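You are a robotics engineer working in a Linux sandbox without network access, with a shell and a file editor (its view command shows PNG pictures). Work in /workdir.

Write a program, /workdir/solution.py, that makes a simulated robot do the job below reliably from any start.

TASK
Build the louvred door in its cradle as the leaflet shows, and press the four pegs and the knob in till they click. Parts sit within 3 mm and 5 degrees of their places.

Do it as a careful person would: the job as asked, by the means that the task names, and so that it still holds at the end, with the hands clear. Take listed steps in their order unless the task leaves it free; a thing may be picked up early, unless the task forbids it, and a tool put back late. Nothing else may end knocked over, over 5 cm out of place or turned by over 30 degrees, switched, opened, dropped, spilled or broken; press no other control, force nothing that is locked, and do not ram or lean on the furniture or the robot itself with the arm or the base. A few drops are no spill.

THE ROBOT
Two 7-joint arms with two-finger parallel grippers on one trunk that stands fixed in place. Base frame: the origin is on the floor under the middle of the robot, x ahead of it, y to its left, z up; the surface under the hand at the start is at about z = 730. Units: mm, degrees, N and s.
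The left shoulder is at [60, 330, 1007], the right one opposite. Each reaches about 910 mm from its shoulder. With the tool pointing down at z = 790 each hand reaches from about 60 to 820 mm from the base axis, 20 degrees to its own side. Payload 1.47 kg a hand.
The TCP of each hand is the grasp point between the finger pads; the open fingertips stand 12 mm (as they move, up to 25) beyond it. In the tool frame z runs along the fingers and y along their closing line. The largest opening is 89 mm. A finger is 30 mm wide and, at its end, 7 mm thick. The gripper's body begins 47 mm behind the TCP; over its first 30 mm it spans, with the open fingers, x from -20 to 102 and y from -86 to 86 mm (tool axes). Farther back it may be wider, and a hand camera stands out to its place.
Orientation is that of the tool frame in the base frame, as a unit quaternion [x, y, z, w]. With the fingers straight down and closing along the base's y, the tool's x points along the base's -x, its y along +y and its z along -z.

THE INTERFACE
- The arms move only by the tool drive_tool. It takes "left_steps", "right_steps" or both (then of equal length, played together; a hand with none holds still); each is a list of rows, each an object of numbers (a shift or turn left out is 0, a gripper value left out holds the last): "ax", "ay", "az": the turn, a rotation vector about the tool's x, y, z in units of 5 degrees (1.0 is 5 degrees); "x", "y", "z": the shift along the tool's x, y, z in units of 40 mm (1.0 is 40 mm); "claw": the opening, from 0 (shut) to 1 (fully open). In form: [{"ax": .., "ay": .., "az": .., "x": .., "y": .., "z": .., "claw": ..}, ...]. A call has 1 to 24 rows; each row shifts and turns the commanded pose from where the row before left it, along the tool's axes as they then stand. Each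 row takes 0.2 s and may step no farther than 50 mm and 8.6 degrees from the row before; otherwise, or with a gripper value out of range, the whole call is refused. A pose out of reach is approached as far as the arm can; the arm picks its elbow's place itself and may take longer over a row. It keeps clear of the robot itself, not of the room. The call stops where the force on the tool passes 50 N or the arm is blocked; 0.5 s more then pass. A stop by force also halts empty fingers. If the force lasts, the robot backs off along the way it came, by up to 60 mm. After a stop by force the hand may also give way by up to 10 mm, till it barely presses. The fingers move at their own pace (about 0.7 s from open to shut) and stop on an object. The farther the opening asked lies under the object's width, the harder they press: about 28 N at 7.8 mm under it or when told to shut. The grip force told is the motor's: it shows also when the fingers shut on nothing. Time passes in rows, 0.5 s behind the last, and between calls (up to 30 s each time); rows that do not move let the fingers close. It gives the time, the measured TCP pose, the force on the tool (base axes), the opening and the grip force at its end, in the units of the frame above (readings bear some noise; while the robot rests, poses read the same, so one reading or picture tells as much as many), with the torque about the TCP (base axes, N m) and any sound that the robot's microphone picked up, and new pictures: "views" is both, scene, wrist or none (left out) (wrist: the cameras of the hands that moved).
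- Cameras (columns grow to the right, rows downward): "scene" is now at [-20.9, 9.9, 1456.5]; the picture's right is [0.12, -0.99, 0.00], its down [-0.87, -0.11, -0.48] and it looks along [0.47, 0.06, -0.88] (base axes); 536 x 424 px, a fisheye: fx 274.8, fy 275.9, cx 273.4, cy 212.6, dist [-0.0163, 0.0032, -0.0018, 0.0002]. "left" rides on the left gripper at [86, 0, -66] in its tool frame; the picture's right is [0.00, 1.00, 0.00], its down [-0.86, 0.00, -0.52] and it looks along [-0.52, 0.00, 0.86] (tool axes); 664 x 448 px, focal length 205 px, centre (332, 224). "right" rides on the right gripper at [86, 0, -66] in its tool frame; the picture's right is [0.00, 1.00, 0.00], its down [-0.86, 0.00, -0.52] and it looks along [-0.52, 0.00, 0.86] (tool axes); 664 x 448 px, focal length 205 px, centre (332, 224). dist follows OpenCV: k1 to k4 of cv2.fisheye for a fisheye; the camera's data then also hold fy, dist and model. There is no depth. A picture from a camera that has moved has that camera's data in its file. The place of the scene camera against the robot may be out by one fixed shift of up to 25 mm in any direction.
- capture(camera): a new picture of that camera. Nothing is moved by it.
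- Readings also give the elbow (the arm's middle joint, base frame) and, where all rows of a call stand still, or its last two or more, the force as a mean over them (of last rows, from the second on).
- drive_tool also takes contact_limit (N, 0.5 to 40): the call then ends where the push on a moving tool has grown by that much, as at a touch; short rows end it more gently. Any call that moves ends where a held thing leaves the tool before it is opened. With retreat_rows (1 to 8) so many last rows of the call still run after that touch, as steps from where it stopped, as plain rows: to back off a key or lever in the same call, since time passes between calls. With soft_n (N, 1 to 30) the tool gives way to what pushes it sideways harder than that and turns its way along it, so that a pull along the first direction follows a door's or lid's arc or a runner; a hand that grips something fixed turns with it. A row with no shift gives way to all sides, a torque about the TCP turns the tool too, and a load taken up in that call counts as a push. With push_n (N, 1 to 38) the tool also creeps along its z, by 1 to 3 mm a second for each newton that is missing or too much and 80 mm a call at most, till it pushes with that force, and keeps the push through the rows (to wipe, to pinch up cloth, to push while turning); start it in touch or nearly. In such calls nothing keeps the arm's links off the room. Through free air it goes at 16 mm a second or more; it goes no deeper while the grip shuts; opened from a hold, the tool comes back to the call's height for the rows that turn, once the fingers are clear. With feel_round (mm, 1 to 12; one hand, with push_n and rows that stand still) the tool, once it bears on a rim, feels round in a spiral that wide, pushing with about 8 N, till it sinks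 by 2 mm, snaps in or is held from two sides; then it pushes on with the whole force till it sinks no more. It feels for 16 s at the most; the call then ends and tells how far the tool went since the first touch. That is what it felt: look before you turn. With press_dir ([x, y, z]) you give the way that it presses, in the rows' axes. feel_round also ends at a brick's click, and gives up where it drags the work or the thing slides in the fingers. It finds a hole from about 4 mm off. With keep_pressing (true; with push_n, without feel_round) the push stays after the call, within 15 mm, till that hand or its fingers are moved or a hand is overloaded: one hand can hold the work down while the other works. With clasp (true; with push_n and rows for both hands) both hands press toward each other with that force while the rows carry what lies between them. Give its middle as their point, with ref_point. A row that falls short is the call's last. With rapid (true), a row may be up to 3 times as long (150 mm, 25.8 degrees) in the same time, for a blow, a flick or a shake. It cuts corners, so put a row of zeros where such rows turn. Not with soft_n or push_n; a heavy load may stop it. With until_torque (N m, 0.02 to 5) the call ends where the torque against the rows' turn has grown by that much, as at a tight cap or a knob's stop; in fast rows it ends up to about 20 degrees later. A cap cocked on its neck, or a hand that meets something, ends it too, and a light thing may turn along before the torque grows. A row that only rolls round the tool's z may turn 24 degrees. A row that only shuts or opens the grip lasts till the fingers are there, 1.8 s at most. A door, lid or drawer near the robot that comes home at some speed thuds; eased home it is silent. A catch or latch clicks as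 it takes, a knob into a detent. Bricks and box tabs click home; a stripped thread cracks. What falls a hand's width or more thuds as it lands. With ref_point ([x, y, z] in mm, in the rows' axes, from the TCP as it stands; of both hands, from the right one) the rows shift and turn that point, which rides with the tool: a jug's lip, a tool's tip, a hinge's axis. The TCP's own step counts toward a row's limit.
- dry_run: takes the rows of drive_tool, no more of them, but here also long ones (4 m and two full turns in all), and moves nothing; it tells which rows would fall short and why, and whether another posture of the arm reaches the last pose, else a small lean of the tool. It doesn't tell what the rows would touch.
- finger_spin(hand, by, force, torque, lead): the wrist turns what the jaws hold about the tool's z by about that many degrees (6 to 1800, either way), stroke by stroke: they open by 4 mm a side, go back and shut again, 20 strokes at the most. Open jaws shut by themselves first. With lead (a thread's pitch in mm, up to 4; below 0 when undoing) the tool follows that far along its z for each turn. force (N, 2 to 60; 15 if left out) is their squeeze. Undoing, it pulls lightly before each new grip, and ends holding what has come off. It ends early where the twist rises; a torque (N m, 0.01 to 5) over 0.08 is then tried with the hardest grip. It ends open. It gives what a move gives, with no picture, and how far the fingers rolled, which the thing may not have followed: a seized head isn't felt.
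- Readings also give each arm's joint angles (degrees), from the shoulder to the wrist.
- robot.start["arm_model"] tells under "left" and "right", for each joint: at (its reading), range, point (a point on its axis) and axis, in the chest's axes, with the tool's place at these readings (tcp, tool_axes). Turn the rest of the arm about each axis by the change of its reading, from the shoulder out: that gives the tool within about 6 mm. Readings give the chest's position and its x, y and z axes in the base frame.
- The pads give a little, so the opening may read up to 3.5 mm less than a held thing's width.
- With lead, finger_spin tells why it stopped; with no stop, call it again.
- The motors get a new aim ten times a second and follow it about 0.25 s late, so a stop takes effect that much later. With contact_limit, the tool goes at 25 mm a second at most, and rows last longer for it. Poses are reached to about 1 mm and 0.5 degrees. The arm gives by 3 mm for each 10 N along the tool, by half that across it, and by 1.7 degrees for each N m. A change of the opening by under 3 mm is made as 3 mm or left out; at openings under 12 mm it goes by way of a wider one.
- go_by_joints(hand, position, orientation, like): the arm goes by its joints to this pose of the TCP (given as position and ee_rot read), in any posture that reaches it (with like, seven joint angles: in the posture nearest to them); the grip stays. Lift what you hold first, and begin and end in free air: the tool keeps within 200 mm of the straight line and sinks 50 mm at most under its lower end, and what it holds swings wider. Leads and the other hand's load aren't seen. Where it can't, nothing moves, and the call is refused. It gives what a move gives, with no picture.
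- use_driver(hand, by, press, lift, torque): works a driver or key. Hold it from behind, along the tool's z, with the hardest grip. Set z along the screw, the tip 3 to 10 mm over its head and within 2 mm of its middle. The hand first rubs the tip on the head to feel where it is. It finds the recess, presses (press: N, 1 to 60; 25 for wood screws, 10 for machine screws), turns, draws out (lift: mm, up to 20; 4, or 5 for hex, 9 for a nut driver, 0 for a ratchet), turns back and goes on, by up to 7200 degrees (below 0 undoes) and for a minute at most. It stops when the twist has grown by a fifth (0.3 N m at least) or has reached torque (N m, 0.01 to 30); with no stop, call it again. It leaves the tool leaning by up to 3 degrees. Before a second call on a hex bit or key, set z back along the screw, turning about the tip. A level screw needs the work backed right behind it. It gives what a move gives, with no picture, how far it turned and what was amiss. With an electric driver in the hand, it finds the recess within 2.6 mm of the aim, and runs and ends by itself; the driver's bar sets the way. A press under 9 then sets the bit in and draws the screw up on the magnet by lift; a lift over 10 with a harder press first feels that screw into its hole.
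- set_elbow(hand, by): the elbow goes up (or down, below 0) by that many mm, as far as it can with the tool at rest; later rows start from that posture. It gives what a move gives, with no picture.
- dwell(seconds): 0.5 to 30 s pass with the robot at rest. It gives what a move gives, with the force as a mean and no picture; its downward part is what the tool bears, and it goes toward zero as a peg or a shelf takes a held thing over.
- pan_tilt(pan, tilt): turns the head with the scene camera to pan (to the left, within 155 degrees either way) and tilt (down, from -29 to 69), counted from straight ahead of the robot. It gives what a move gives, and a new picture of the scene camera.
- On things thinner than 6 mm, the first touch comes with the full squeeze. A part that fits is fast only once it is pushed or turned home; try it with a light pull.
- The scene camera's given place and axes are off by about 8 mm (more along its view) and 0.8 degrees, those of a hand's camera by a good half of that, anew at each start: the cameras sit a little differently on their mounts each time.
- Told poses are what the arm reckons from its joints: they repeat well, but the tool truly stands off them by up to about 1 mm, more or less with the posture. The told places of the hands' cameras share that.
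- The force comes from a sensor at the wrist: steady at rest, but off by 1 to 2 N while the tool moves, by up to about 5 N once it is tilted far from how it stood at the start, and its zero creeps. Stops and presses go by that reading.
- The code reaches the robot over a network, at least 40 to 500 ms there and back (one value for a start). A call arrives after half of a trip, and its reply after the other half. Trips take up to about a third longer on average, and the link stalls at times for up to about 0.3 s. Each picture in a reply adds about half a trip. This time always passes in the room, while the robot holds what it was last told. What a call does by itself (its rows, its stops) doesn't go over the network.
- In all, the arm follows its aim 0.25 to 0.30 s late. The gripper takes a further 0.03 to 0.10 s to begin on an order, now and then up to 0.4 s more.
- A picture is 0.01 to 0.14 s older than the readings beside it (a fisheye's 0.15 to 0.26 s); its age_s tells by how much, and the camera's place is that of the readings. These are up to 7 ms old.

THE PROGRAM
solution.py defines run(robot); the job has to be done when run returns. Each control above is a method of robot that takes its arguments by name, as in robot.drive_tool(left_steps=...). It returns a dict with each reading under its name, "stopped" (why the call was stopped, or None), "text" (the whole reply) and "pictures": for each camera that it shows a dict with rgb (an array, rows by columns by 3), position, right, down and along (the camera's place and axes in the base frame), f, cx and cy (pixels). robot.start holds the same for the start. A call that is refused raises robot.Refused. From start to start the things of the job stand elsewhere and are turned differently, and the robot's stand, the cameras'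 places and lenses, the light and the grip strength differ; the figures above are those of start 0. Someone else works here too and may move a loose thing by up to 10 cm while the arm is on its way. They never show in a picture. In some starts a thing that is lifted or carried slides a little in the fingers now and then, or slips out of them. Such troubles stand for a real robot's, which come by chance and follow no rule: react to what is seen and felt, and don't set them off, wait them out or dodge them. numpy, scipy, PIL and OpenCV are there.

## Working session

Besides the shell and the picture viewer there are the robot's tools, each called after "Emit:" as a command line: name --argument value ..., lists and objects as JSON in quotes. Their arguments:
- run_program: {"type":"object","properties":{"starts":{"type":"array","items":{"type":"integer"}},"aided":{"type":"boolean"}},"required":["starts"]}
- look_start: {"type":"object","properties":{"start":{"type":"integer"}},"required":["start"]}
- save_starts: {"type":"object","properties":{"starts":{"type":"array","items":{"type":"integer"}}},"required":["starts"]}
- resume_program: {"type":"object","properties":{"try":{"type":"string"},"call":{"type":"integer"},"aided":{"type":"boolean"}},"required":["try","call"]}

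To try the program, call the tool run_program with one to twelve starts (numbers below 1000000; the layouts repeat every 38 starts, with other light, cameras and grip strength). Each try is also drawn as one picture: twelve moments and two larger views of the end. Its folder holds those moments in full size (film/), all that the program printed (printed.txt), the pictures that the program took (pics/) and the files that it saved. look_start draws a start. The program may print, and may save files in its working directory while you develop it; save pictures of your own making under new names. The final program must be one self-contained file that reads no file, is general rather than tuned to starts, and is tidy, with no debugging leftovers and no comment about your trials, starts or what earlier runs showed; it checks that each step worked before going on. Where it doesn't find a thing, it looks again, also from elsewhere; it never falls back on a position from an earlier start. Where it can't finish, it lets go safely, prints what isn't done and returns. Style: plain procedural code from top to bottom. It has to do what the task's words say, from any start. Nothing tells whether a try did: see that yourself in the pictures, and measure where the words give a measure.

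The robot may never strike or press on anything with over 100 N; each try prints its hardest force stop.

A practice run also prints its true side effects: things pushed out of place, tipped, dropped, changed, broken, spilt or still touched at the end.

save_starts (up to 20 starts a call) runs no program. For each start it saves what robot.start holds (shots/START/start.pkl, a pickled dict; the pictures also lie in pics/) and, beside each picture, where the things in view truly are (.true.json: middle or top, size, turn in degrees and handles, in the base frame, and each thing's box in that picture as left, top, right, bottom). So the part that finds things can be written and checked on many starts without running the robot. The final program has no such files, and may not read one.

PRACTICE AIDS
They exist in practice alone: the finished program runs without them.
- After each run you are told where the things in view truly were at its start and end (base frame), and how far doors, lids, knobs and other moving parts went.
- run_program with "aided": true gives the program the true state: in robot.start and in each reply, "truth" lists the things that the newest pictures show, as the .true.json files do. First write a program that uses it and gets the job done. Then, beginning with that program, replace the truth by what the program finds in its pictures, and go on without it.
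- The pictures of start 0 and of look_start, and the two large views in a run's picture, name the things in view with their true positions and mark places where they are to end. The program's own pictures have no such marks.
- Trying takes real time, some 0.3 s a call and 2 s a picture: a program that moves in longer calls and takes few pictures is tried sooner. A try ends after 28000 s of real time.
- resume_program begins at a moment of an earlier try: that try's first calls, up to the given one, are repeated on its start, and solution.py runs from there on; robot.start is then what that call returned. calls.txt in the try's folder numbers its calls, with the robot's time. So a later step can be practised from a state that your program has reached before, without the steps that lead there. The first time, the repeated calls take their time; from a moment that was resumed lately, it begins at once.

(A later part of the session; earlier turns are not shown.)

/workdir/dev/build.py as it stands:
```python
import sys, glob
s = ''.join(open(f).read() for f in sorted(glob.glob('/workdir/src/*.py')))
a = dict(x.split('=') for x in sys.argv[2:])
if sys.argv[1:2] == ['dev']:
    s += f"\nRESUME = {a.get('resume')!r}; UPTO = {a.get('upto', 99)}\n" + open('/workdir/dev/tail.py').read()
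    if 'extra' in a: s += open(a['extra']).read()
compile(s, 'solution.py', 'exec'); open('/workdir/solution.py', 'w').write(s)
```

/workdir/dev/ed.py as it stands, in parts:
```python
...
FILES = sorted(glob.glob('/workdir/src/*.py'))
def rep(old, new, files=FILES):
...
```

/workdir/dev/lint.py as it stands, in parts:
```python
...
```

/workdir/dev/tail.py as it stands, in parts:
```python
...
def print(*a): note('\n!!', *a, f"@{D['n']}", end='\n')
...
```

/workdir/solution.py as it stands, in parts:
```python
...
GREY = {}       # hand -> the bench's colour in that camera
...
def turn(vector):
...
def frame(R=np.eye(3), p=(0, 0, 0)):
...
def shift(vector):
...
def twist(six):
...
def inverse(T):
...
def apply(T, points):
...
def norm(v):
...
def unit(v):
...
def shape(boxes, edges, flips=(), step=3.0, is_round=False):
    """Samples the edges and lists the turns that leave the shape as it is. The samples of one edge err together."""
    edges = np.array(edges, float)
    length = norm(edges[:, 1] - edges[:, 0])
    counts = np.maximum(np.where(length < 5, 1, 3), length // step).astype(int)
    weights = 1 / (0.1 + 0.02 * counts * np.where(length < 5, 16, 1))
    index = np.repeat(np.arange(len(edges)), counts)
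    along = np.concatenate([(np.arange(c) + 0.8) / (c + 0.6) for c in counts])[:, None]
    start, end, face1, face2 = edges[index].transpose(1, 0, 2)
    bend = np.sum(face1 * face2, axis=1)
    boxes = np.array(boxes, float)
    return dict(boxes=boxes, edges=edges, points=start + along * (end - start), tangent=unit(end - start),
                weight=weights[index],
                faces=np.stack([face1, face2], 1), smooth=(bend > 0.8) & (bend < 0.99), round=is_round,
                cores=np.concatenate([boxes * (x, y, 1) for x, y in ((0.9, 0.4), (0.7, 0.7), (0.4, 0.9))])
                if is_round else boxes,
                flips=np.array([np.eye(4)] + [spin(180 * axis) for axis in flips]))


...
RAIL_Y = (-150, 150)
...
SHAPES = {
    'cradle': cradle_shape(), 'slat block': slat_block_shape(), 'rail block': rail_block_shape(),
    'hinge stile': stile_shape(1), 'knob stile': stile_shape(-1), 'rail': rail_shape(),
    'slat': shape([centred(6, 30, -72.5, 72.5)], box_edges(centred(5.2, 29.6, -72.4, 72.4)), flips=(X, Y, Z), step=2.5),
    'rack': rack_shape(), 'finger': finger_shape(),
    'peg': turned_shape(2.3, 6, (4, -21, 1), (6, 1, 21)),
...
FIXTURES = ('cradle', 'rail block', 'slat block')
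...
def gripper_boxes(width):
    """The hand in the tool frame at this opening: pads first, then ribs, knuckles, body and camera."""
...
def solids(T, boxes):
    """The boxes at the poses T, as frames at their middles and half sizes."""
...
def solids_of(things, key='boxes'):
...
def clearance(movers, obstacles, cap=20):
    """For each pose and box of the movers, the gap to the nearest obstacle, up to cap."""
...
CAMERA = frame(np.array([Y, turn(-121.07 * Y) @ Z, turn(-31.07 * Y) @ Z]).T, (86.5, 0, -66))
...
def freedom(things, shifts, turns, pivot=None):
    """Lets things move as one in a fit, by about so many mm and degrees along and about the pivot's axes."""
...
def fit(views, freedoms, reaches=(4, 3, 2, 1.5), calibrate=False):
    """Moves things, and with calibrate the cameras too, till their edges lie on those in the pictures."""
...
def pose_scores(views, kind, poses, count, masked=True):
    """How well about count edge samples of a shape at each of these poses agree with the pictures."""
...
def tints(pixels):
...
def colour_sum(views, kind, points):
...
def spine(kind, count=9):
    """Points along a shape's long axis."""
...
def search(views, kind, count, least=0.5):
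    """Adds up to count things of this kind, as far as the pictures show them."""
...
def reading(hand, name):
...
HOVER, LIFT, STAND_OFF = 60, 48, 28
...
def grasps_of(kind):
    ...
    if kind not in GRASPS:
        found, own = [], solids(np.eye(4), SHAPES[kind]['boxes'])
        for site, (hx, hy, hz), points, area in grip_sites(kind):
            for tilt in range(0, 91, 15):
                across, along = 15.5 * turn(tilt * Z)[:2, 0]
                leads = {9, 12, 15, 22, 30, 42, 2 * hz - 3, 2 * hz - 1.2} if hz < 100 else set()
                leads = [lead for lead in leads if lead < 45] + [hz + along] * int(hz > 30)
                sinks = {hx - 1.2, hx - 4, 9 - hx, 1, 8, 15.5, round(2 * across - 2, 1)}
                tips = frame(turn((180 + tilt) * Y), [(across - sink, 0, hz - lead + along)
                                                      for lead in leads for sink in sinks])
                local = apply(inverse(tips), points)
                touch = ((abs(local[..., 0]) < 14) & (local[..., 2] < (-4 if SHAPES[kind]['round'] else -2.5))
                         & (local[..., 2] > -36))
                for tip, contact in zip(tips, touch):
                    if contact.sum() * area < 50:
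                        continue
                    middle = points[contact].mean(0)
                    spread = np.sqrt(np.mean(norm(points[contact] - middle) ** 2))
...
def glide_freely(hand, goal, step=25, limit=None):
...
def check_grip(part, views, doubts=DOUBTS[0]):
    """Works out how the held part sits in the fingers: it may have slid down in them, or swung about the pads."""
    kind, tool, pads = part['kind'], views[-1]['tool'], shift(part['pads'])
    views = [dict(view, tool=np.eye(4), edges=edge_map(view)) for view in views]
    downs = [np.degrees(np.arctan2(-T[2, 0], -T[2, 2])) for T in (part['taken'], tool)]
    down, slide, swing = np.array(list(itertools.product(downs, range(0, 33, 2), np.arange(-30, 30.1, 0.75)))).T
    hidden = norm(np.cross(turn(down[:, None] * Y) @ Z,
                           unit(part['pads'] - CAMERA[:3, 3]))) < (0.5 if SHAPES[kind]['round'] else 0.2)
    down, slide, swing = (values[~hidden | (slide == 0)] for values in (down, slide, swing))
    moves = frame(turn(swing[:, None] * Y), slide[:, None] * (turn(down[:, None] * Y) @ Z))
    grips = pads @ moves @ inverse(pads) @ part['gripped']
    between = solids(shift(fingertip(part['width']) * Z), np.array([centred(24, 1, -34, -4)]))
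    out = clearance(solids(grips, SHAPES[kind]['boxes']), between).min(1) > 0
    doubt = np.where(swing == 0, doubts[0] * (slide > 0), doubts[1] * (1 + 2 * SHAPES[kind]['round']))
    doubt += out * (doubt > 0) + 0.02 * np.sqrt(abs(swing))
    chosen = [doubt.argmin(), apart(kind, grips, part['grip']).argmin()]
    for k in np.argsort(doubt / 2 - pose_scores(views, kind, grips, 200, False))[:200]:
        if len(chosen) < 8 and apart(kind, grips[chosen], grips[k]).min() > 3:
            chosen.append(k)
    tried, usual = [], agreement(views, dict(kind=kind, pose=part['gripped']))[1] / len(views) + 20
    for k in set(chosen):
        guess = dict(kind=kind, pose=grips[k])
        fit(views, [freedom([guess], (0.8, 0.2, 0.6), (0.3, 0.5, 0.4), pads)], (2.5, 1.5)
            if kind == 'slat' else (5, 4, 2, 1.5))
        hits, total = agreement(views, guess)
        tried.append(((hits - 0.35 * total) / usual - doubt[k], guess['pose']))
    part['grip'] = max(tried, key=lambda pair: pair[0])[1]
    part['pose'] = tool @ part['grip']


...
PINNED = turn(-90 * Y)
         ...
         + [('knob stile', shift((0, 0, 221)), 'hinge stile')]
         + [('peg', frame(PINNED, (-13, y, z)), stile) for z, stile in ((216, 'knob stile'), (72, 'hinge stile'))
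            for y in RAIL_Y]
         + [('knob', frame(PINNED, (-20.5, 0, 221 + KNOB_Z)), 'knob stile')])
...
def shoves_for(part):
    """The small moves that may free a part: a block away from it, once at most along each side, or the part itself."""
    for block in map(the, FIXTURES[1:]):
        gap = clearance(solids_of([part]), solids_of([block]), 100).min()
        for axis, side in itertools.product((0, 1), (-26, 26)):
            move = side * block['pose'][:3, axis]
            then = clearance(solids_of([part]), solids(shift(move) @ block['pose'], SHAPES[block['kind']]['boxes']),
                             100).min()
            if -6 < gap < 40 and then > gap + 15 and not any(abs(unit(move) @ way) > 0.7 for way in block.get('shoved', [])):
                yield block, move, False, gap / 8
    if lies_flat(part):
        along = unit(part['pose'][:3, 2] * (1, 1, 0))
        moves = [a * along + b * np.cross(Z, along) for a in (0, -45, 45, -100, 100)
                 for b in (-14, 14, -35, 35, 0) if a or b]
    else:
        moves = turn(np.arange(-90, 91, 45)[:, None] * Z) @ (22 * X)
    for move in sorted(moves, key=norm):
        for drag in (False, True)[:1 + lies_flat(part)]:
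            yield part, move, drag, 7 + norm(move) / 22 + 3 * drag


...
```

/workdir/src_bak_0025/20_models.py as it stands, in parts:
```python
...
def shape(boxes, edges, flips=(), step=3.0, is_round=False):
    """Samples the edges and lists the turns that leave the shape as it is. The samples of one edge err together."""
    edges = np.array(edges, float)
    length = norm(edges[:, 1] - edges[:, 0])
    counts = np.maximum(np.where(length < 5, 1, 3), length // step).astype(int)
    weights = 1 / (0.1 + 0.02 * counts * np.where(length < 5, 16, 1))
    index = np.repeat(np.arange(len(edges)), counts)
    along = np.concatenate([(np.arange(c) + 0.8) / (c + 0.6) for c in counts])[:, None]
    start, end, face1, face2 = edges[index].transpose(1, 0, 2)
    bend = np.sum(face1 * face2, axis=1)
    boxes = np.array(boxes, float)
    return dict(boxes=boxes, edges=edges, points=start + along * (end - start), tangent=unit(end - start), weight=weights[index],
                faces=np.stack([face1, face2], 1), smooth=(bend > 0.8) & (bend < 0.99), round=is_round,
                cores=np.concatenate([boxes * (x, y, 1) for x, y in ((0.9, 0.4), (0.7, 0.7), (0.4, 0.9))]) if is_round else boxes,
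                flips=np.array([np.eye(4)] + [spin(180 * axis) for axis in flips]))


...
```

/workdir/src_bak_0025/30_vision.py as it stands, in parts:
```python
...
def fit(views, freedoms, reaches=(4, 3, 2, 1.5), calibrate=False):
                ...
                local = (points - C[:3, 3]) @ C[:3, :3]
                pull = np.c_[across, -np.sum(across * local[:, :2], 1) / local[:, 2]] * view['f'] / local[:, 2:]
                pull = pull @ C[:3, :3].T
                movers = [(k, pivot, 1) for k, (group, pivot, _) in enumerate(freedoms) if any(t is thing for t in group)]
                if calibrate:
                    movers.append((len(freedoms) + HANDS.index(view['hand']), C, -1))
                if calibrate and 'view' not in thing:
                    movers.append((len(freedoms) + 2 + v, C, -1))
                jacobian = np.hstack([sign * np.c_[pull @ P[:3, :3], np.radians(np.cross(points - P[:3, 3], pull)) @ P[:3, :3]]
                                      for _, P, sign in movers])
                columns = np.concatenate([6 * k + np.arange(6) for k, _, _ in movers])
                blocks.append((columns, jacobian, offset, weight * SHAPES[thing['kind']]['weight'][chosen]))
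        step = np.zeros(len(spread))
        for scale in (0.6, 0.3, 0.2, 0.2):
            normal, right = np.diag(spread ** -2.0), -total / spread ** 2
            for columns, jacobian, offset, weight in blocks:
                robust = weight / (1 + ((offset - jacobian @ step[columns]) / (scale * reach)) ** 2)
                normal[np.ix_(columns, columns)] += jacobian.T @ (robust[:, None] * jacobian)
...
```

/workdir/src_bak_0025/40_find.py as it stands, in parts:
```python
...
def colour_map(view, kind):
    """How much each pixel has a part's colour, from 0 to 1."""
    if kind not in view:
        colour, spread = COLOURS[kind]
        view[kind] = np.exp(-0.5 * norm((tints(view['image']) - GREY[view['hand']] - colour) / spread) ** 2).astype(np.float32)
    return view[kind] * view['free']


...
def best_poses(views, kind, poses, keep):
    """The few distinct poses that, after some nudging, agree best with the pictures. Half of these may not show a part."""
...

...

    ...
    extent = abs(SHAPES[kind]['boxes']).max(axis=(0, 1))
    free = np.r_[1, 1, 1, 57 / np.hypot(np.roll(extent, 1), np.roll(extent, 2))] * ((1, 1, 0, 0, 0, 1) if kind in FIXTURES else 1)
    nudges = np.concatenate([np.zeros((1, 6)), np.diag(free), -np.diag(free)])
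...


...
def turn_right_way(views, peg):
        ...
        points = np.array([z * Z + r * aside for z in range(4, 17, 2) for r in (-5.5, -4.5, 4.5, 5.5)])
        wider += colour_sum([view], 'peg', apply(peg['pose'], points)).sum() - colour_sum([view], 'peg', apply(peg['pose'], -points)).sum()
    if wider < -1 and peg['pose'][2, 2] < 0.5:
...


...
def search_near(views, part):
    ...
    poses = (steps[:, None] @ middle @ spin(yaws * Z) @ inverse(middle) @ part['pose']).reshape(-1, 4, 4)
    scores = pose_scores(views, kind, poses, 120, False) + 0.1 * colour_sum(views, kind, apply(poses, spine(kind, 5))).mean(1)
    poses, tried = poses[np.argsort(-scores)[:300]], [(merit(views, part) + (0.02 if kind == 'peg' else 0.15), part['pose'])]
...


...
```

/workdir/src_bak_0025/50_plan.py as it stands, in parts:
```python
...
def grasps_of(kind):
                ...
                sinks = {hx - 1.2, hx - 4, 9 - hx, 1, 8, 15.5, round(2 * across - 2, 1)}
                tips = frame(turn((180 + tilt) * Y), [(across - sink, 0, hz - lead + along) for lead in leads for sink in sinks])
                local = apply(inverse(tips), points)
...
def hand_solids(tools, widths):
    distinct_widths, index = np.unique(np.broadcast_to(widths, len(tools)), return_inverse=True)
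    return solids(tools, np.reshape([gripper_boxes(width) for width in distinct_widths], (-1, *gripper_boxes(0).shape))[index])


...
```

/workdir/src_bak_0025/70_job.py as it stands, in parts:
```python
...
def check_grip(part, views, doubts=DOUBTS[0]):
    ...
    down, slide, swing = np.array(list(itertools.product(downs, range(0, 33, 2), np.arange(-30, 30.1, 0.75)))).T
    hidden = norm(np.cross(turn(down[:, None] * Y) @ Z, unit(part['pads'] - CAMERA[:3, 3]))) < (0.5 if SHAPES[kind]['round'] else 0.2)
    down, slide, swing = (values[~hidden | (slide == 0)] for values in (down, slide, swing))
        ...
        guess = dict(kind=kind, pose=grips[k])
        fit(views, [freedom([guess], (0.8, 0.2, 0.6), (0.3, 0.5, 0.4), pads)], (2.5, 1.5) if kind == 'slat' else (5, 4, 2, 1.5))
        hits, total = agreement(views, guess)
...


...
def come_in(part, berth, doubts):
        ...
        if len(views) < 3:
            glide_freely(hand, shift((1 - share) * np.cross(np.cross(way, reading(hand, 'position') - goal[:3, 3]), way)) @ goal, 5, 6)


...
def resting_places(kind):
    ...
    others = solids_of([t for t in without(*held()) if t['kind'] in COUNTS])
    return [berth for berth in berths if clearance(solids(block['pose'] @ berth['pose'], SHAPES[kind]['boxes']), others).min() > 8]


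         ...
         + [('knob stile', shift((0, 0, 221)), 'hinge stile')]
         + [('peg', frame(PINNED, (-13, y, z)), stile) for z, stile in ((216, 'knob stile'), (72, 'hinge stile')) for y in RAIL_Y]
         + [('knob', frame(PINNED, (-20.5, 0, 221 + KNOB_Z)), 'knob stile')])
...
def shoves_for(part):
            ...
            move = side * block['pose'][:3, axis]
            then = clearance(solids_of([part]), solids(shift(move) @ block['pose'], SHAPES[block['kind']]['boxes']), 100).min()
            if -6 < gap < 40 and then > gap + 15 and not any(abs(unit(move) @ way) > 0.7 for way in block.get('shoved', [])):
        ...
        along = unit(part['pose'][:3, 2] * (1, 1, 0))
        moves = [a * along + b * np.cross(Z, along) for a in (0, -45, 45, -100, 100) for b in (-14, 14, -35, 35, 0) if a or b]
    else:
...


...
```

```bash
cd /workdir && cat > /tmp/e.py <<'EOF'
exec(open('dev/ed.py').read())
import re
def rx(old, new):
    """old with any whitespace runs"""
    pat = r'\s+'.join(map(re.escape, old.split()))
    hits = [f for f in FILES if re.search(pat, open(f).read())]
    assert len(hits) == 1, (old, hits)
    s = open(hits[0]).read(); assert len(re.findall(pat, s)) == 1
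    open(hits[0], 'w').write(re.sub(pat, lambda m: new, s))
rx("""np.hstack([sign * np.c_[pull @ P[:3, :3], np.radians(np.cross(points - P[:3, 3], pull)) @ P[:3, :3]]""",
   """np.hstack([sign * np.c_[pull @ P[:3, :3],
                                                   np.radians(np.cross(points - P[:3, 3], pull)) @ P[:3, :3]]""")
rx("""view[kind] = np.exp(-0.5 * norm((tints(view['image']) - GREY[view['hand']] - colour) / spread) ** 2).astype(np.float32)""",
   """distance = norm((tints(view['image']) - GREY[view['hand']] - colour) / spread)
        view[kind] = np.exp(-0.5 * distance ** 2).astype(np.float32)""")
rx("""free = np.r_[1, 1, 1, 57 / np.hypot(np.roll(extent, 1), np.roll(extent, 2))] * ((1, 1, 0, 0, 0, 1) if kind in FIXTURES else 1)""",
   """free = (np.r_[1, 1, 1, 57 / np.hypot(np.roll(extent, 1), np.roll(extent, 2))]
            * ((1, 1, 0, 0, 0, 1) if kind in FIXTURES else 1))""")
rx("""wider += colour_sum([view], 'peg', apply(peg['pose'], points)).sum() - colour_sum([view], 'peg', apply(peg['pose'], -points)).sum()""",
   """wider += (colour_sum([view], 'peg', apply(peg['pose'], points)).sum()
                  - colour_sum([view], 'peg', apply(peg['pose'], -points)).sum())""")
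rx("""scores = pose_scores(views, kind, poses, 120, False) + 0.1 * colour_sum(views, kind, apply(poses, spine(kind, 5))).mean(1)""",
   """scores = (pose_scores(views, kind, poses, 120, False)
              + 0.1 * colour_sum(views, kind, apply(poses, spine(kind, 5))).mean(1))""")
rx("""tips = frame(turn((180 + tilt) * Y), [(across - sink, 0, hz - lead + along) for lead in leads for sink in sinks])""",
   """tips = frame(turn((180 + tilt) * Y),
                             [(across - sink, 0, hz - lead + along) for lead in leads for sink in sinks])""")
rx("""return solids(tools, np.reshape([gripper_boxes(width) for width in distinct_widths], (-1, *gripper_boxes(0).shape))[index])""",
   """boxes = np.reshape([gripper_boxes(width) for width in distinct_widths], (-1, *gripper_boxes(0).shape))
    return solids(tools, boxes[index])""")
rx("""fingers, body, to_clutter = (fingers[free], body[free], clearance((boxes[0][free], boxes[1][free]), clutter, 20).min(1))""",
   """fingers, body = fingers[free], body[free]
        to_clutter = clearance((boxes[0][free], boxes[1][free]), clutter, 20).min(1)""")
rx("""poses = (before @ twist(np.array(list(itertools.product(range(-8, 9, 2), range(-12, 13, 2), [0], [0], [0], range(-2, 3))))))""",
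   """grid = itertools.product(range(-8, 9, 2), range(-12, 13, 2), [0], [0], [0], range(-2, 3))
        poses = before @ twist(np.array(list(grid)))""")
rx("""hidden = norm(np.cross(turn(down[:, None] * Y) @ Z, unit(part['pads'] - CAMERA[:3, 3]))) < (0.5 if SHAPES[kind]['round'] else 0.2)""",
   """sight = unit(part['pads'] - CAMERA[:3, 3])
    hidden = norm(np.cross(turn(down[:, None] * Y) @ Z, sight)) < (0.5 if SHAPES[kind]['round'] else 0.2)""")
rx("""fit(views, [freedom([guess], (0.8, 0.2, 0.6), (0.3, 0.5, 0.4), pads)], (2.5, 1.5) if kind == 'slat' else (5, 4, 2, 1.5))""",
   """fit(views, [freedom([guess], (0.8, 0.2, 0.6), (0.3, 0.5, 0.4), pads)],
            (2.5, 1.5) if kind == 'slat' else (5, 4, 2, 1.5))""")
rx("""return (dict(chosen[i[k]], turned=inverse(shift(STAND_OFF * way) @ mouth) @ legs[options[i[k]], 0] @ part['grip']), q[k])""",
   """turned = inverse(shift(STAND_OFF * way) @ mouth) @ legs[options[i[k]], 0] @ part['grip']
        return dict(chosen[i[k]], turned=turned), q[k]""")
rx("""glide_freely(hand, shift((1 - share) * np.cross(np.cross(way, reading(hand, 'position') - goal[:3, 3]), way)) @ goal, 5, 6)""",
   """beside = np.cross(np.cross(way, reading(hand, 'position') - goal[:3, 3]), way)
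            glide_freely(hand, shift((1 - share) * beside) @ goal, 5, 6)""")
rx("""return [berth for berth in berths if clearance(solids(block['pose'] @ berth['pose'], SHAPES[kind]['boxes']), others).min() > 8]""",
   """return [berth for berth in berths
            if clearance(solids(block['pose'] @ berth['pose'], SHAPES[kind]['boxes']), others).min() > 8]""")
rx("""+ [('peg', frame(PINNED, (-13, y, z)), stile) for z, stile in ((216, 'knob stile'), (72, 'hinge stile')) for y in RAIL_Y]""",
   """+ [('peg', frame(PINNED, (-13, y, z)), stile)
            for z, stile in ((216, 'knob stile'), (72, 'hinge stile')) for y in RAIL_Y]""")
rx("""then = clearance(solids_of([part]), solids(shift(move) @ block['pose'], SHAPES[block['kind']]['boxes']), 100).min()""",
   """moved = solids(shift(move) @ block['pose'], SHAPES[block['kind']]['boxes'])
            then = clearance(solids_of([part]), moved, 100).min()""")
rx("""moves = [a * along + b * np.cross(Z, along) for a in (0, -45, 45, -100, 100) for b in (-14, 14, -35, 35, 0) if a or b]""",
   """moves = [a * along + b * np.cross(Z, along)
                 for a in (0, -45, 45, -100, 100) for b in (-14, 14, -35, 35, 0) if a or b]""")
rx("""cores=np.concatenate([boxes * (x, y, 1) for x, y in ((0.9, 0.4), (0.7, 0.7), (0.4, 0.9))]) if is_round else boxes,""",
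   """cores=cores if is_round else boxes,""")
rx("""return dict(boxes=boxes, edges=edges, points""", """cores = np.concatenate([boxes * (x, y, 1) for x, y in ((0.9, 0.4), (0.7, 0.7), (0.4, 0.9))])
    return dict(boxes=boxes, edges=edges, points""")
EOF
python /tmp/e.py; python dev/build.py && python dev/lint.py | grep -v unused; grep -n -B12 -A8 "cores = np.conc" solution.py; grep -n -B8 -A6 "sign \* np.c_" solution.py;  grep -n -B4 -A6 "grid = itertools" solution.py; grep -n -B4 -A3 "boxes = np.reshape(\[gripper" solution.py; grep -n -B4 -A3 "distance = norm((tints" solution.py
```

```text
2160 lines; longest 125 over 130: 0
132-
133-def shape(boxes, edges, flips=(), step=3.0, is_round=False):
134-    """Samples the edges and lists the turns that leave the shape as it is. The samples of one edge err together."""
135-    edges = np.array(edges, float)
136-    length = norm(edges[:, 1] - edges[:, 0])
137-    counts = np.maximum(np.where(length < 5, 1, 3), length // step).astype(int)
138-    weights = 1 / (0.1 + 0.02 * counts * np.where(length < 5, 16, 1))
139-    index = np.repeat(np.arange(len(edges)), counts)
140-    along = np.concatenate([(np.arange(c) + 0.8) / (c + 0.6) for c in counts])[:, None]
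141-    start, end, face1, face2 = edges[index].transpose(1, 0, 2)
142-    bend = np.sum(face1 * face2, axis=1)
143-    boxes = np.array(boxes, float)
144:    cores = np.concatenate([boxes * (x, y, 1) for x, y in ((0.9, 0.4), (0.7, 0.7), (0.4, 0.9))])
145-    return dict(boxes=boxes, edges=edges, points=start + along * (end - start), tangent=unit(end - start),
146-                weight=weights[index],
147-                faces=np.stack([face1, face2], 1), smooth=(bend > 0.8) & (bend < 0.99), round=is_round,
148-                cores=cores if is_round else boxes,
149-                flips=np.array([np.eye(4)] + [spin(180 * axis) for axis in flips]))
150-
151-
152-def stile_shape(side):
463-                local = (points - C[:3, 3]) @ C[:3, :3]
464-                pull = np.c_[across, -np.sum(across * local[:, :2], 1) / local[:, 2]] * view['f'] / local[:, 2:]
465-                pull = pull @ C[:3, :3].T
466-                movers = [(k, pivot, 1) for k, (group, pivot, _) in enumerate(freedoms) if any(t is thing for t in group)]
467-                if calibrate:
468-                    movers.append((len(freedoms) + HANDS.index(view['hand']), C, -1))
469-                if calibrate and 'view' not in thing:
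470-                    movers.append((len(freedoms) + 2 + v, C, -1))
471:                jacobian = np.hstack([sign * np.c_[pull @ P[:3, :3],
472-                                                   np.radians(np.cross(points - P[:3, 3], pull)) @ P[:3, :3]]
473-                                      for _, P, sign in movers])
474-                columns = np.concatenate([6 * k + np.arange(6) for k, _, _ in movers])
475-                blocks.append((columns, jacobian, offset, weight * SHAPES[thing['kind']]['weight'][chosen]))
476-        step = np.zeros(len(spread))
477-        for scale in (0.6, 0.3, 0.2, 0.2):
1444-    """Fits the cradle where it was, or where the pictures show it much better after a nudge."""
1445-    before = the('cradle')['pose']
1446-    value = fit_door_from(views, before)
1447-    if value < 0.65:
1448:        grid = itertools.product(range(-8, 9, 2), range(-12, 13, 2), [0], [0], [0], range(-2, 3))
1449-        poses = before @ twist(np.array(list(grid)))
1450-        if fit_door_from(views, poses[pose_scores(views, 'cradle', poses, 300, False).argmax()]) < value + 0.08:
1451-            fit_door_from(views, before)
1452-
1453-
1454-def fit_all(views, calibrate=False):
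1121-
1122-
1123-def hand_solids(tools, widths):
1124-    distinct_widths, index = np.unique(np.broadcast_to(widths, len(tools)), return_inverse=True)
1125:    boxes = np.reshape([gripper_boxes(width) for width in distinct_widths], (-1, *gripper_boxes(0).shape))
1126-    return solids(tools, boxes[index])
1127-
1128-
692-def colour_map(view, kind):
693-    """How much each pixel has a part's colour, from 0 to 1."""
694-    if kind not in view:
695-        colour, spread = COLOURS[kind]
696:        distance = norm((tints(view['image']) - GREY[view['hand']] - colour) / spread)
697-        view[kind] = np.exp(-0.5 * distance ** 2).astype(np.float32)
698-    return view[kind] * view['free']
699-
```

```bash
cd /workdir && cat > /tmp/e.py <<'EOF'
exec(open('dev/ed.py').read())
rep("""tangent=unit(end - start),
                weight=weights[index],
                faces=np.stack([face1, face2], 1), smooth=(bend > 0.8) & (bend < 0.99), round=is_round,
                cores=cores if is_round else boxes,
""", """tangent=unit(end - start),
                weight=weights[index], faces=np.stack([face1, face2], 1), smooth=(bend > 0.8) & (bend < 0.99),
                round=is_round, cores=cores if is_round else boxes,
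""")
EOF
python /tmp/e.py; python dev/build.py; python - <<'EOF'
import ast, glob, difflib
a = ''.join(open(f).read() for f in sorted(glob.glob('/workdir/src_bak_0025/*.py')))
b = open('/workdir/solution.py').read()
for l in difflib.unified_diff(ast.unparse(ast.parse(a)).split('\n'), ast.unparse(ast.parse(b)).split('\n'), n=0, lineterm=''):
    if not l.startswith('@@'): print(l[:230])
EOF
grep -n "sight\b\|beside\b\|turned\b\|moved\b\|distance\b\|grid\b" solution.py | cut -c1-110 | head -40; md5sum solution.py
```

```text
--- 
+++ 
-    return dict(boxes=boxes, edges=edges, points=start + along * (end - start), tangent=unit(end - start), weight=weights[index], faces=np.stack([face1, face2], 1), smooth=(bend > 0.8) & (bend < 0.99), round=is_round, cores=np.co
+    cores = np.concatenate([boxes * (x, y, 1) for x, y in ((0.9, 0.4), (0.7, 0.7), (0.4, 0.9))])
+    return dict(boxes=boxes, edges=edges, points=start + along * (end - start), tangent=unit(end - start), weight=weights[index], faces=np.stack([face1, face2], 1), smooth=(bend > 0.8) & (bend < 0.99), round=is_round, cores=cores
-        view[kind] = np.exp(-0.5 * norm((tints(view['image']) - GREY[view['hand']] - colour) / spread) ** 2).astype(np.float32)
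+        distance = norm((tints(view['image']) - GREY[view['hand']] - colour) / spread)
+        view[kind] = np.exp(-0.5 * distance ** 2).astype(np.float32)
-    return solids(tools, np.reshape([gripper_boxes(width) for width in distinct_widths], (-1, *gripper_boxes(0).shape))[index])
+    boxes = np.reshape([gripper_boxes(width) for width in distinct_widths], (-1, *gripper_boxes(0).shape))
+    return solids(tools, boxes[index])
-        fingers, body, to_clutter = (fingers[free], body[free], clearance((boxes[0][free], boxes[1][free]), clutter, 20).min(1))
+        fingers, body = (fingers[free], body[free])
+        to_clutter = clearance((boxes[0][free], boxes[1][free]), clutter, 20).min(1)
-        poses = before @ twist(np.array(list(itertools.product(range(-8, 9, 2), range(-12, 13, 2), [0], [0], [0], range(-2, 3)))))
+        grid = itertools.product(range(-8, 9, 2), range(-12, 13, 2), [0], [0], [0], range(-2, 3))
+        poses = before @ twist(np.array(list(grid)))
-    hidden = norm(np.cross(turn(down[:, None] * Y) @ Z, unit(part['pads'] - CAMERA[:3, 3]))) < (0.5 if SHAPES[kind]['round'] else 0.2)
+    sight = unit(part['pads'] - CAMERA[:3, 3])
+    hidden = norm(np.cross(turn(down[:, None] * Y) @ Z, sight)) < (0.5 if SHAPES[kind]['round'] else 0.2)
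-        return (dict(chosen[i[k]], turned=inverse(shift(STAND_OFF * way) @ mouth) @ legs[options[i[k]], 0] @ part['grip']), q[k])
+        turned = inverse(shift(STAND_OFF * way) @ mouth) @ legs[options[i[k]], 0] @ part['grip']
+        return (dict(chosen[i[k]], turned=turned), q[k])
-            glide_freely(hand, shift((1 - share) * np.cross(np.cross(way, reading(hand, 'position') - goal[:3, 3]), way)) @ goal, 5, 6)
+            beside = np.cross(np.cross(way, reading(hand, 'position') - goal[:3, 3]), way)
+            glide_freely(hand, shift((1 - share) * beside) @ goal, 5, 6)
-            then = clearance(solids_of([part]), solids(shift(move) @ block['pose'], SHAPES[block['kind']]['boxes']), 100).min()
+            moved = solids(shift(move) @ block['pose'], SHAPES[block['kind']]['boxes'])
+            then = clearance(solids_of([part]), moved, 100).min()
87:    """A tool that points down, turned by yaw and with its fingers swung forward by pitch."""
345:    grid = np.stack(np.meshgrid(np.arange(0.5, columns, 2), np.arange(0.5, rows, 2)), -1)
347:    far = mount[:3, 3] + 400 * rays(view, grid.reshape(-1, 2)) @ view['tool'][:3, :3]
349:    covered = blocked(mount[:3, 3], far, frames, half + 1.2).reshape(grid.shape[:2])
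378:    sight = points - eye
379:    length = norm(sight)
382:        near = np.flatnonzero((middle @ middle - (sight @ middle / length) ** 2 < size @ size) & ~out)
383:        origin, way = -middle @ T[:3, :3], sight[near] @ T[:3, :3] + 1e-9
504:            sight = unit(points - camera(view)[:3, 3]) @ thing['pose'][:3, :3]
505:            weight = model['weight'][chosen] * norm(np.cross(sight, model['tangent'][chosen]))
695:        distance = norm((tints(view['image']) - GREY[view['hand']] - colour) / spread)
696:        view[kind] = np.exp(-0.5 * distance ** 2).astype(np.float32)
712:    """The share of a part's unhidden length that has the right colour, at its middle or beside a sheen on
727:        sight = rays(view, np.argwhere((blurred == cv2.dilate(blurred, np.ones((7, 7)))) & (blurred > 0.25
729:        sight = sight[sight[:, 2] < -0.2]
730:        points = eye + ((heights - eye[2]) / sight[:, 2:])[..., None] * sight[:, None]
905:    """Drops the low columns of clutter that have turned out to be these parts."""
1147:def backed(tools, distance):
1148:    return tools @ shift(-distance * Z)
1201:        sight = unit(mouth[:3, 3] + SHAPES[kind]['boxes'][..., 2].min() * way - eyes[..., :3, 3])
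1202:        unseen = abs(np.sum(sight * eyes[..., :3, 1], -1)) > 0.63
1203:        end_on = (kind == 'slat') * np.exp(-(1 + sight @ way) / 0.012)
1204:        shaky = (1.5 * (1 + sight @ way) + 4 * end_on + 6 * unseen + 8 * grasps['narrow'][:, None]) * (be
1212:    distance = norm(backed(legs, 247)[..., :3, 3] - ARM[hand]['point'][0]).max(-1)
1213:    return np.where(distance < 715, np.exp((distance - 690) / 40), np.inf)
1230:    turned = np.unique(grasps['tool'][:, :3, :3].round(2) + 0, axis=0, return_inverse=True)[1].ravel()
1234:        g, i = shortlist(taking + putting.min(1, keepdims=True), turned)
1236:        guess[turned[g], i] = postures(hand, picks[g, i])[1] if len(g) else 0
1237:        g, j = shortlist(putting + (taking + guess[turned]).min(1, keepdims=True), turned)
1240:        i = (taking + guess[turned])[g].argmin(1)
1447:        grid = itertools.product(range(-8, 9, 2), range(-12, 13, 2), [0], [0], [0], range(-2, 3))
1448:        poses = before @ twist(np.array(list(grid)))
1623:    sight = unit(part['pads'] - CAMERA[:3, 3])
1624:    hidden = norm(np.cross(turn(down[:, None] * Y) @ Z, sight)) < (0.5 if SHAPES[kind]['round'] else 0.2)
1687:        turned = inverse(shift(STAND_OFF * way) @ mouth) @ legs[options[i[k]], 0] @ part['grip']
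1688:        return dict(chosen[i[k]], turned=turned), q[k]
1694:    goal = mouth @ berth['turned'] @ inverse(part['grip'])
1702:    corners = apply(part['grip'] @ inverse(berth['turned']), np.array([low, [*high[:2], low[2]]]))
1726:            beside = np.cross(np.cross(way, reading(hand, 'position') - goal[:3, 3]), way)
1727:            glide_freely(hand, shift((1 - share) * beside) @ goal, 5, 6)
7c87815d3b672b7d67e5b84275687993  solution.py
```

Emit:
run_program --starts '[382,387,395,404,412,416]' --aided false

```text
start 382: the program ran to its end; ended at 1156 s after 694 calls; force stops 0; side effects: none; picture: runs/049_start382/film.png
truly, at the start (base frame, mm): hinge stile middle [326.0, 221.0, 763.0], turned -99.0 degrees; knob stile middle [258.0, 232.0, 763.0], turned -99.0 degrees; tenoned rail middle [340.0, -120.0, 820.0], turned -90.0 degrees; tenoned rail middle [340.0, -200.0, 820.0], turned -90.0 degrees; louvre slat middle [428.0, -113.0, 808.0], turned -86.0 degrees; louvre slat middle [433.0, -172.0, 808.0], turned -86.0 degrees; louvre slat middle [437.0, -232.0, 808.0], turned -86.0 degrees; louvre slat middle [498.0, -107.0, 808.0], turned -86.0 degrees; louvre slat middle [503.0, -167.0, 808.0], turned -86.0 degrees; louvre slat middle [507.0, -227.0, 808.0], turned -86.0 degrees; louvre slat middle [568.0, -102.0, 808.0], turned -86.0 degrees; louvre slat middle [573.0, -162.0, 808.0], turned -86.0 degrees; louvre slat middle [577.0, -222.0, 808.0], turned -86.0 degrees; walnut peg middle [226.0, -175.0, 736.0], turned -114.0 degrees; walnut peg middle [270.0, -122.0, 759.0], turned 90.0 degrees; walnut peg middle [270.0, -160.0, 759.0], turned 90.0 degrees
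truly, at the end (base frame, mm): hinge stile middle [445.0, 160.0, 797.0], turned -90.0 degrees; knob stile middle [445.0, 160.0, 951.0], turned -90.0 degrees; tenoned rail middle [445.0, 310.0, 874.0], turned 90.0 degrees; tenoned rail middle [445.0, 10.0, 874.0], turned -90.0 degrees; louvre slat middle [445.0, 272.0, 868.0], turned -55.0 degrees; louvre slat middle [445.0, 188.0, 868.0], turned -55.0 degrees; louvre slat middle [445.0, 104.0, 868.0], turned -55.0 degrees; louvre slat middle [445.0, 244.0, 868.0], turned -55.0 degrees; louvre slat middle [445.0, 160.0, 868.0], turned -55.0 degrees; louvre slat middle [445.0, 76.0, 868.0], turned -55.0 degrees; louvre slat middle [445.0, 216.0, 868.0], turned -55.0 degrees; louvre slat middle [445.0, 132.0, 868.0], turned -55.0 degrees; louvre slat middle [445.0, 48.0, 868.0], turned -55.0 degrees; walnut peg middle [432.0, 310.0, 946.0], turned 90.0 degrees; walnut peg middle [432.0, 310.0, 802.0], turned 92.0 degrees; white knob middle [424.0, 160.0, 955.0], turned 90.0 degrees
The door is built.

start 387: the program ran to its end; ended at 1759 s after 965 calls; force stops 0; side effects: none; picture: runs/049_start387/film.png
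truly, at the start (base frame, mm): hinge stile middle [475.0, 148.0, 763.0], turned -81.0 degrees; knob stile middle [408.0, 137.0, 763.0], turned -81.0 degrees; tenoned rail middle [415.0, -124.0, 820.0], turned 0.0 degrees; tenoned rail middle [469.0, -267.0, 744.0], turned 81.0 degrees; louvre slat middle [580.0, -105.0, 808.0], turned -90.0 degrees; louvre slat middle [580.0, -165.0, 808.0], turned -90.0 degrees; louvre slat middle [580.0, -225.0, 808.0], turned -90.0 degrees; louvre slat middle [650.0, -105.0, 808.0], turned -90.0 degrees; louvre slat middle [650.0, -165.0, 808.0], turned -90.0 degrees; louvre slat middle [650.0, -225.0, 808.0], turned -90.0 degrees; louvre slat middle [720.0, -105.0, 808.0], turned -90.0 degrees; louvre slat middle [720.0, -165.0, 808.0], turned -90.0 degrees; louvre slat middle [720.0, -225.0, 808.0], turned -90.0 degrees; walnut peg middle [388.0, -79.0, 736.0], turned 153.0 degrees; walnut peg middle [381.0, -244.0, 736.0], turned -106.0 degrees; walnut peg middle [490.0, -125.0, 759.0], turned 86.0 degrees
truly, at the end (base frame, mm): hinge stile middle [595.0, 160.0, 797.0], turned -90.0 degrees; knob stile middle [596.0, 160.0, 951.0], turned -90.0 degrees; tenoned rail middle [595.0, 310.0, 874.0], turned 90.0 degrees; tenoned rail middle [596.0, 10.0, 874.0], turned -90.0 degrees; louvre slat middle [595.0, 272.0, 868.0], turned 125.0 degrees; louvre slat middle [595.0, 216.0, 868.0], turned -55.0 degrees; louvre slat middle [595.0, 188.0, 868.0], turned -55.0 degrees; louvre slat middle [595.0, 244.0, 868.0], turned -55.0 degrees; louvre slat middle [595.0, 132.0, 868.0], turned -55.0 degrees; louvre slat middle [595.0, 76.0, 868.0], turned -55.0 degrees; louvre slat middle [595.0, 160.0, 868.0], turned -55.0 degrees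; louvre slat middle [595.0, 104.0, 868.0], turned -55.0 degrees; louvre slat middle [595.0, 48.0, 868.0], turned -55.0 degrees; walnut peg middle [583.0, 310.0, 946.0], turned 94.0 degrees; walnut peg middle [474.0, -160.0, 766.0], turned -180.0 degrees; walnut peg middle [491.0, -125.0, 759.0], turned 83.0 degrees
peg: the peg was missed
peg: the fingers were held up
peg: the fingers were held up
peg: the fingers were held up
peg: the fingers were held up
peg: the fingers were held up
Not done: peg, peg, knob

start 395: the program ran to its end; ended at 1290 s after 638 calls; force stops 0; side effects: none; picture: runs/049_start395/film.png
truly, at the start (base frame, mm): hinge stile middle [419.0, 193.0, 763.0], turned -90.0 degrees; knob stile middle [351.0, 192.0, 763.0], turned -90.0 degrees; tenoned rail middle [444.0, -115.0, 820.0], turned -91.0 degrees; tenoned rail middle [478.0, -224.0, 769.0], turned 180.0 degrees; louvre slat middle [522.0, -100.0, 808.0], turned -90.0 degrees; louvre slat middle [522.0, -160.0, 808.0], turned -90.0 degrees; louvre slat middle [522.0, -220.0, 808.0], turned -90.0 degrees; louvre slat middle [592.0, -100.0, 808.0], turned -90.0 degrees; louvre slat middle [592.0, -160.0, 808.0], turned -90.0 degrees; louvre slat middle [592.0, -220.0, 808.0], turned -90.0 degrees; louvre slat middle [662.0, -101.0, 808.0], turned -90.0 degrees; louvre slat middle [662.0, -161.0, 808.0], turned -90.0 degrees; louvre slat middle [662.0, -221.0, 808.0], turned -90.0 degrees; walnut peg middle [332.0, -116.0, 736.0], turned 137.0 degrees; walnut peg middle [374.0, -116.0, 759.0], turned 89.0 degrees; walnut peg middle [373.0, -154.0, 759.0], turned 89.0 degrees
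truly, at the end (base frame, mm): hinge stile middle [546.0, 159.0, 797.0], turned -90.0 degrees; knob stile middle [546.0, 159.0, 951.0], turned -90.0 degrees; tenoned rail middle [546.0, 309.0, 874.0], turned -90.0 degrees; tenoned rail middle [546.0, 9.0, 874.0], turned 90.0 degrees; louvre slat middle [546.0, 271.0, 868.0], turned -55.0 degrees; louvre slat middle [546.0, 187.0, 868.0], turned -55.0 degrees; louvre slat middle [546.0, 103.0, 868.0], turned -55.0 degrees; louvre slat middle [546.0, 243.0, 868.0], turned -55.0 degrees; louvre slat middle [546.0, 159.0, 868.0], turned -55.0 degrees; louvre slat middle [546.0, 75.0, 868.0], turned -55.0 degrees; louvre slat middle [546.0, 215.0, 868.0], turned 125.0 degrees; louvre slat middle [546.0, 131.0, 868.0], turned -55.0 degrees; louvre slat middle [546.0, 47.0, 868.0], turned -55.0 degrees; walnut peg middle [533.0, 309.0, 802.0], turned 91.0 degrees; walnut peg middle [533.0, 309.0, 946.0], turned 90.0 degrees; walnut peg middle [533.0, 9.0, 802.0], turned 91.0 degrees
The door is built.

start 404: the program ran to its end; ended at 1348 s after 692 calls; force stops 0; side effects: none; picture: runs/049_start404/film.png
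truly, at the start (base frame, mm): hinge stile middle [336.0, 193.0, 763.0], turned -92.0 degrees; knob stile middle [268.0, 195.0, 763.0], turned -92.0 degrees; tenoned rail middle [340.0, -70.0, 820.0], turned -90.0 degrees; tenoned rail middle [340.0, -150.0, 820.0], turned -90.0 degrees; louvre slat middle [438.0, -95.0, 808.0], turned -88.0 degrees; louvre slat middle [440.0, -155.0, 808.0], turned -88.0 degrees; louvre slat middle [442.0, -214.0, 808.0], turned -88.0 degrees; louvre slat middle [508.0, -92.0, 808.0], turned -88.0 degrees; louvre slat middle [510.0, -152.0, 808.0], turned -88.0 degrees; louvre slat middle [512.0, -212.0, 808.0], turned -88.0 degrees; louvre slat middle [578.0, -90.0, 808.0], turned -88.0 degrees; louvre slat middle [580.0, -150.0, 808.0], turned -88.0 degrees; louvre slat middle [582.0, -210.0, 808.0], turned -88.0 degrees; walnut peg middle [226.0, -13.0, 736.0], turned -113.0 degrees; walnut peg middle [379.0, -35.0, 736.0], turned 90.0 degrees; walnut peg middle [360.0, -232.0, 736.0], turned -151.0 degrees
truly, at the end (base frame, mm): hinge stile middle [445.0, 210.0, 797.0], turned -90.0 degrees; knob stile middle [445.0, 211.0, 951.0], turned -90.0 degrees; tenoned rail middle [445.0, 361.0, 874.0], turned 90.0 degrees; tenoned rail middle [445.0, 61.0, 874.0], turned -90.0 degrees; louvre slat middle [445.0, 322.0, 868.0], turned -55.0 degrees; louvre slat middle [445.0, 238.0, 868.0], turned -55.0 degrees; louvre slat middle [445.0, 154.0, 868.0], turned -55.0 degrees; louvre slat middle [445.0, 294.0, 868.0], turned -55.0 degrees; louvre slat middle [445.0, 210.0, 868.0], turned -55.0 degrees; louvre slat middle [445.0, 126.0, 868.0], turned -55.0 degrees; louvre slat middle [445.0, 266.0, 868.0], turned -55.0 degrees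; louvre slat middle [445.0, 182.0, 868.0], turned -55.0 degrees; louvre slat middle [445.0, 98.0, 868.0], turned -55.0 degrees; walnut peg middle [432.0, 361.0, 946.0], turned 90.0 degrees; walnut peg middle [432.0, 60.0, 802.0], turned -90.0 degrees; walnut peg middle [432.0, 360.0, 802.0], turned 91.0 degrees
The door is built.

start 412: the program ran to its end; ended at 1174 s after 689 calls; force stops 0; side effects: none; picture: runs/049_start412/film.png
truly, at the start (base frame, mm): hinge stile middle [373.0, 193.0, 763.0], turned -91.0 degrees; knob stile middle [305.0, 194.0, 763.0], turned -91.0 degrees; tenoned rail middle [390.0, -120.0, 820.0], turned -90.0 degrees; tenoned rail middle [390.0, -200.0, 820.0], turned -90.0 degrees; louvre slat middle [491.0, -106.0, 808.0], turned -94.0 degrees; louvre slat middle [487.0, -166.0, 808.0], turned -94.0 degrees; louvre slat middle [483.0, -226.0, 808.0], turned -94.0 degrees; louvre slat middle [561.0, -111.0, 808.0], turned -94.0 degrees; louvre slat middle [557.0, -171.0, 808.0], turned -94.0 degrees; louvre slat middle [553.0, -230.0, 808.0], turned -94.0 degrees; louvre slat middle [631.0, -116.0, 808.0], turned -94.0 degrees; louvre slat middle [627.0, -175.0, 808.0], turned -94.0 degrees; louvre slat middle [623.0, -235.0, 808.0], turned -94.0 degrees; walnut peg middle [336.0, -39.0, 736.0], turned -12.0 degrees; walnut peg middle [282.0, -95.0, 736.0], turned 89.0 degrees; walnut peg middle [384.0, -280.0, 736.0], turned 45.0 degrees
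truly, at the end (base frame, mm): hinge stile middle [495.0, 160.0, 797.0], turned -90.0 degrees; knob stile middle [495.0, 160.0, 951.0], turned -90.0 degrees; tenoned rail middle [495.0, 310.0, 874.0], turned -90.0 degrees; tenoned rail middle [495.0, 10.0, 874.0], turned -90.0 degrees; louvre slat middle [495.0, 272.0, 868.0], turned -55.0 degrees; louvre slat middle [495.0, 188.0, 868.0], turned -55.0 degrees; louvre slat middle [495.0, 104.0, 868.0], turned -55.0 degrees; louvre slat middle [495.0, 244.0, 868.0], turned -55.0 degrees; louvre slat middle [495.0, 160.0, 868.0], turned -55.0 degrees; louvre slat middle [495.0, 76.0, 868.0], turned -55.0 degrees; louvre slat middle [495.0, 216.0, 868.0], turned 125.0 degrees; louvre slat middle [495.0, 132.0, 868.0], turned -55.0 degrees; louvre slat middle [495.0, 48.0, 868.0], turned -55.0 degrees; walnut peg middle [482.0, 310.0, 946.0], turned 90.0 degrees; walnut peg middle [482.0, 10.0, 802.0], turned -90.0 degrees; walnut peg middle [482.0, 310.0, 802.0], turned 90.0 degrees
The door is built.

start 416: the program ran to its end; ended at 1216 s after 686 calls; force stops 0; side effects: none; picture: runs/049_start416/film.png
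truly, at the start (base frame, mm): hinge stile middle [312.0, 126.0, 763.0], turned -92.0 degrees; knob stile middle [244.0, 129.0, 763.0], turned -92.0 degrees; tenoned rail middle [340.0, -170.0, 820.0], turned -90.0 degrees; tenoned rail middle [340.0, -250.0, 820.0], turned -90.0 degrees; louvre slat middle [421.0, -174.0, 808.0], turned -85.0 degrees; louvre slat middle [426.0, -233.0, 808.0], turned -85.0 degrees; louvre slat middle [431.0, -293.0, 808.0], turned -85.0 degrees; louvre slat middle [490.0, -168.0, 808.0], turned -85.0 degrees; louvre slat middle [495.0, -228.0, 808.0], turned -85.0 degrees; louvre slat middle [500.0, -287.0, 808.0], turned -85.0 degrees; louvre slat middle [560.0, -162.0, 808.0], turned -85.0 degrees; louvre slat middle [565.0, -222.0, 808.0], turned -85.0 degrees; louvre slat middle [570.0, -281.0, 808.0], turned -85.0 degrees; walnut peg middle [228.0, -237.0, 736.0], turned 84.0 degrees; walnut peg middle [270.0, -172.0, 759.0], turned 90.0 degrees; walnut peg middle [270.0, -210.0, 759.0], turned 90.0 degrees
truly, at the end (base frame, mm): hinge stile middle [445.0, 110.0, 797.0], turned -90.0 degrees; knob stile middle [445.0, 110.0, 951.0], turned -90.0 degrees; tenoned rail middle [445.0, 260.0, 874.0], turned -90.0 degrees; tenoned rail middle [445.0, -40.0, 874.0], turned -90.0 degrees; louvre slat middle [445.0, 222.0, 868.0], turned -55.0 degrees; louvre slat middle [445.0, 138.0, 868.0], turned -55.0 degrees; louvre slat middle [445.0, 54.0, 868.0], turned -55.0 degrees; louvre slat middle [445.0, 194.0, 868.0], turned -55.0 degrees; louvre slat middle [445.0, 110.0, 868.0], turned -55.0 degrees; louvre slat middle [445.0, 26.0, 868.0], turned -55.0 degrees; louvre slat middle [445.0, 166.0, 868.0], turned -55.0 degrees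; louvre slat middle [445.0, 82.0, 868.0], turned -55.0 degrees; louvre slat middle [445.0, -2.0, 868.0], turned -55.0 degrees; walnut peg middle [432.0, -40.0, 802.0], turned -90.0 degrees; walnut peg middle [432.0, 260.0, 946.0], turned 90.0 degrees; walnut peg middle [432.0, 260.0, 802.0], turned 91.0 degrees
The door is built.
```

```bash
cd /workdir; ls runs/049_start387 runs/049_start387/film; ls runs/049_start387/pics | wc -l; tail -n 260 runs/049_start387/calls.txt | cut -c1-170 | awk 'NR%1==0' | head -5; cat dev/r.py | head -40
```

```text
runs/049_start387:
calls.txt
film
film.png
pics
printed.txt
solution.py

runs/049_start387/film:
00_0s.png
01_48s.png
02_125s.png
03_178s.png
04_275s.png
05_420s.png
06_643s.png
07_835s.png
08_1040s.png
09_1222s.png
10_1505s.png
11_1759s.png
474
705 1239.6 s drive_tool
706 1240.9 s drive_tool
707 1243.1 s drive_tool
708 1244.2 s drive_tool
709 1245.3 s drive_tool
# python dev/r.py RUN [all] : the lines of out.txt that show something unusual
import sys, glob, re
for d in sorted(glob.glob(f'runs/{sys.argv[1]}*'), key=lambda d: int(d.split('start')[1])):
    print('==', d[5:]); taps = 0
    for l in open(d + '/out.txt').read().split('\n'):
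        odd = l.count(' t(') > (1 if len(sys.argv) < 4 else int(sys.argv[3])) or l.count('|') > 1 + ('press' in l) or re.search(r'!!|stop|short|replan|felt|Trace|Error|File|^end|h\(|thud| m[0-3]?\d@| p([6-9]|\d\d)\.|JAM|refused|w(6[89]|7\d|5[3-9])\.', l) or ('stile' in l or ' s@' in l) and '~' in l or l.startswith('survey') and ':' in l
        taps += l.count(' t(')
        if l.strip() and (odd or sys.argv[2:3] == ['all']): print(re.sub(r'<heard: snap>', 'SNAP', l)[:420])
    print('missed taps', taps)
```

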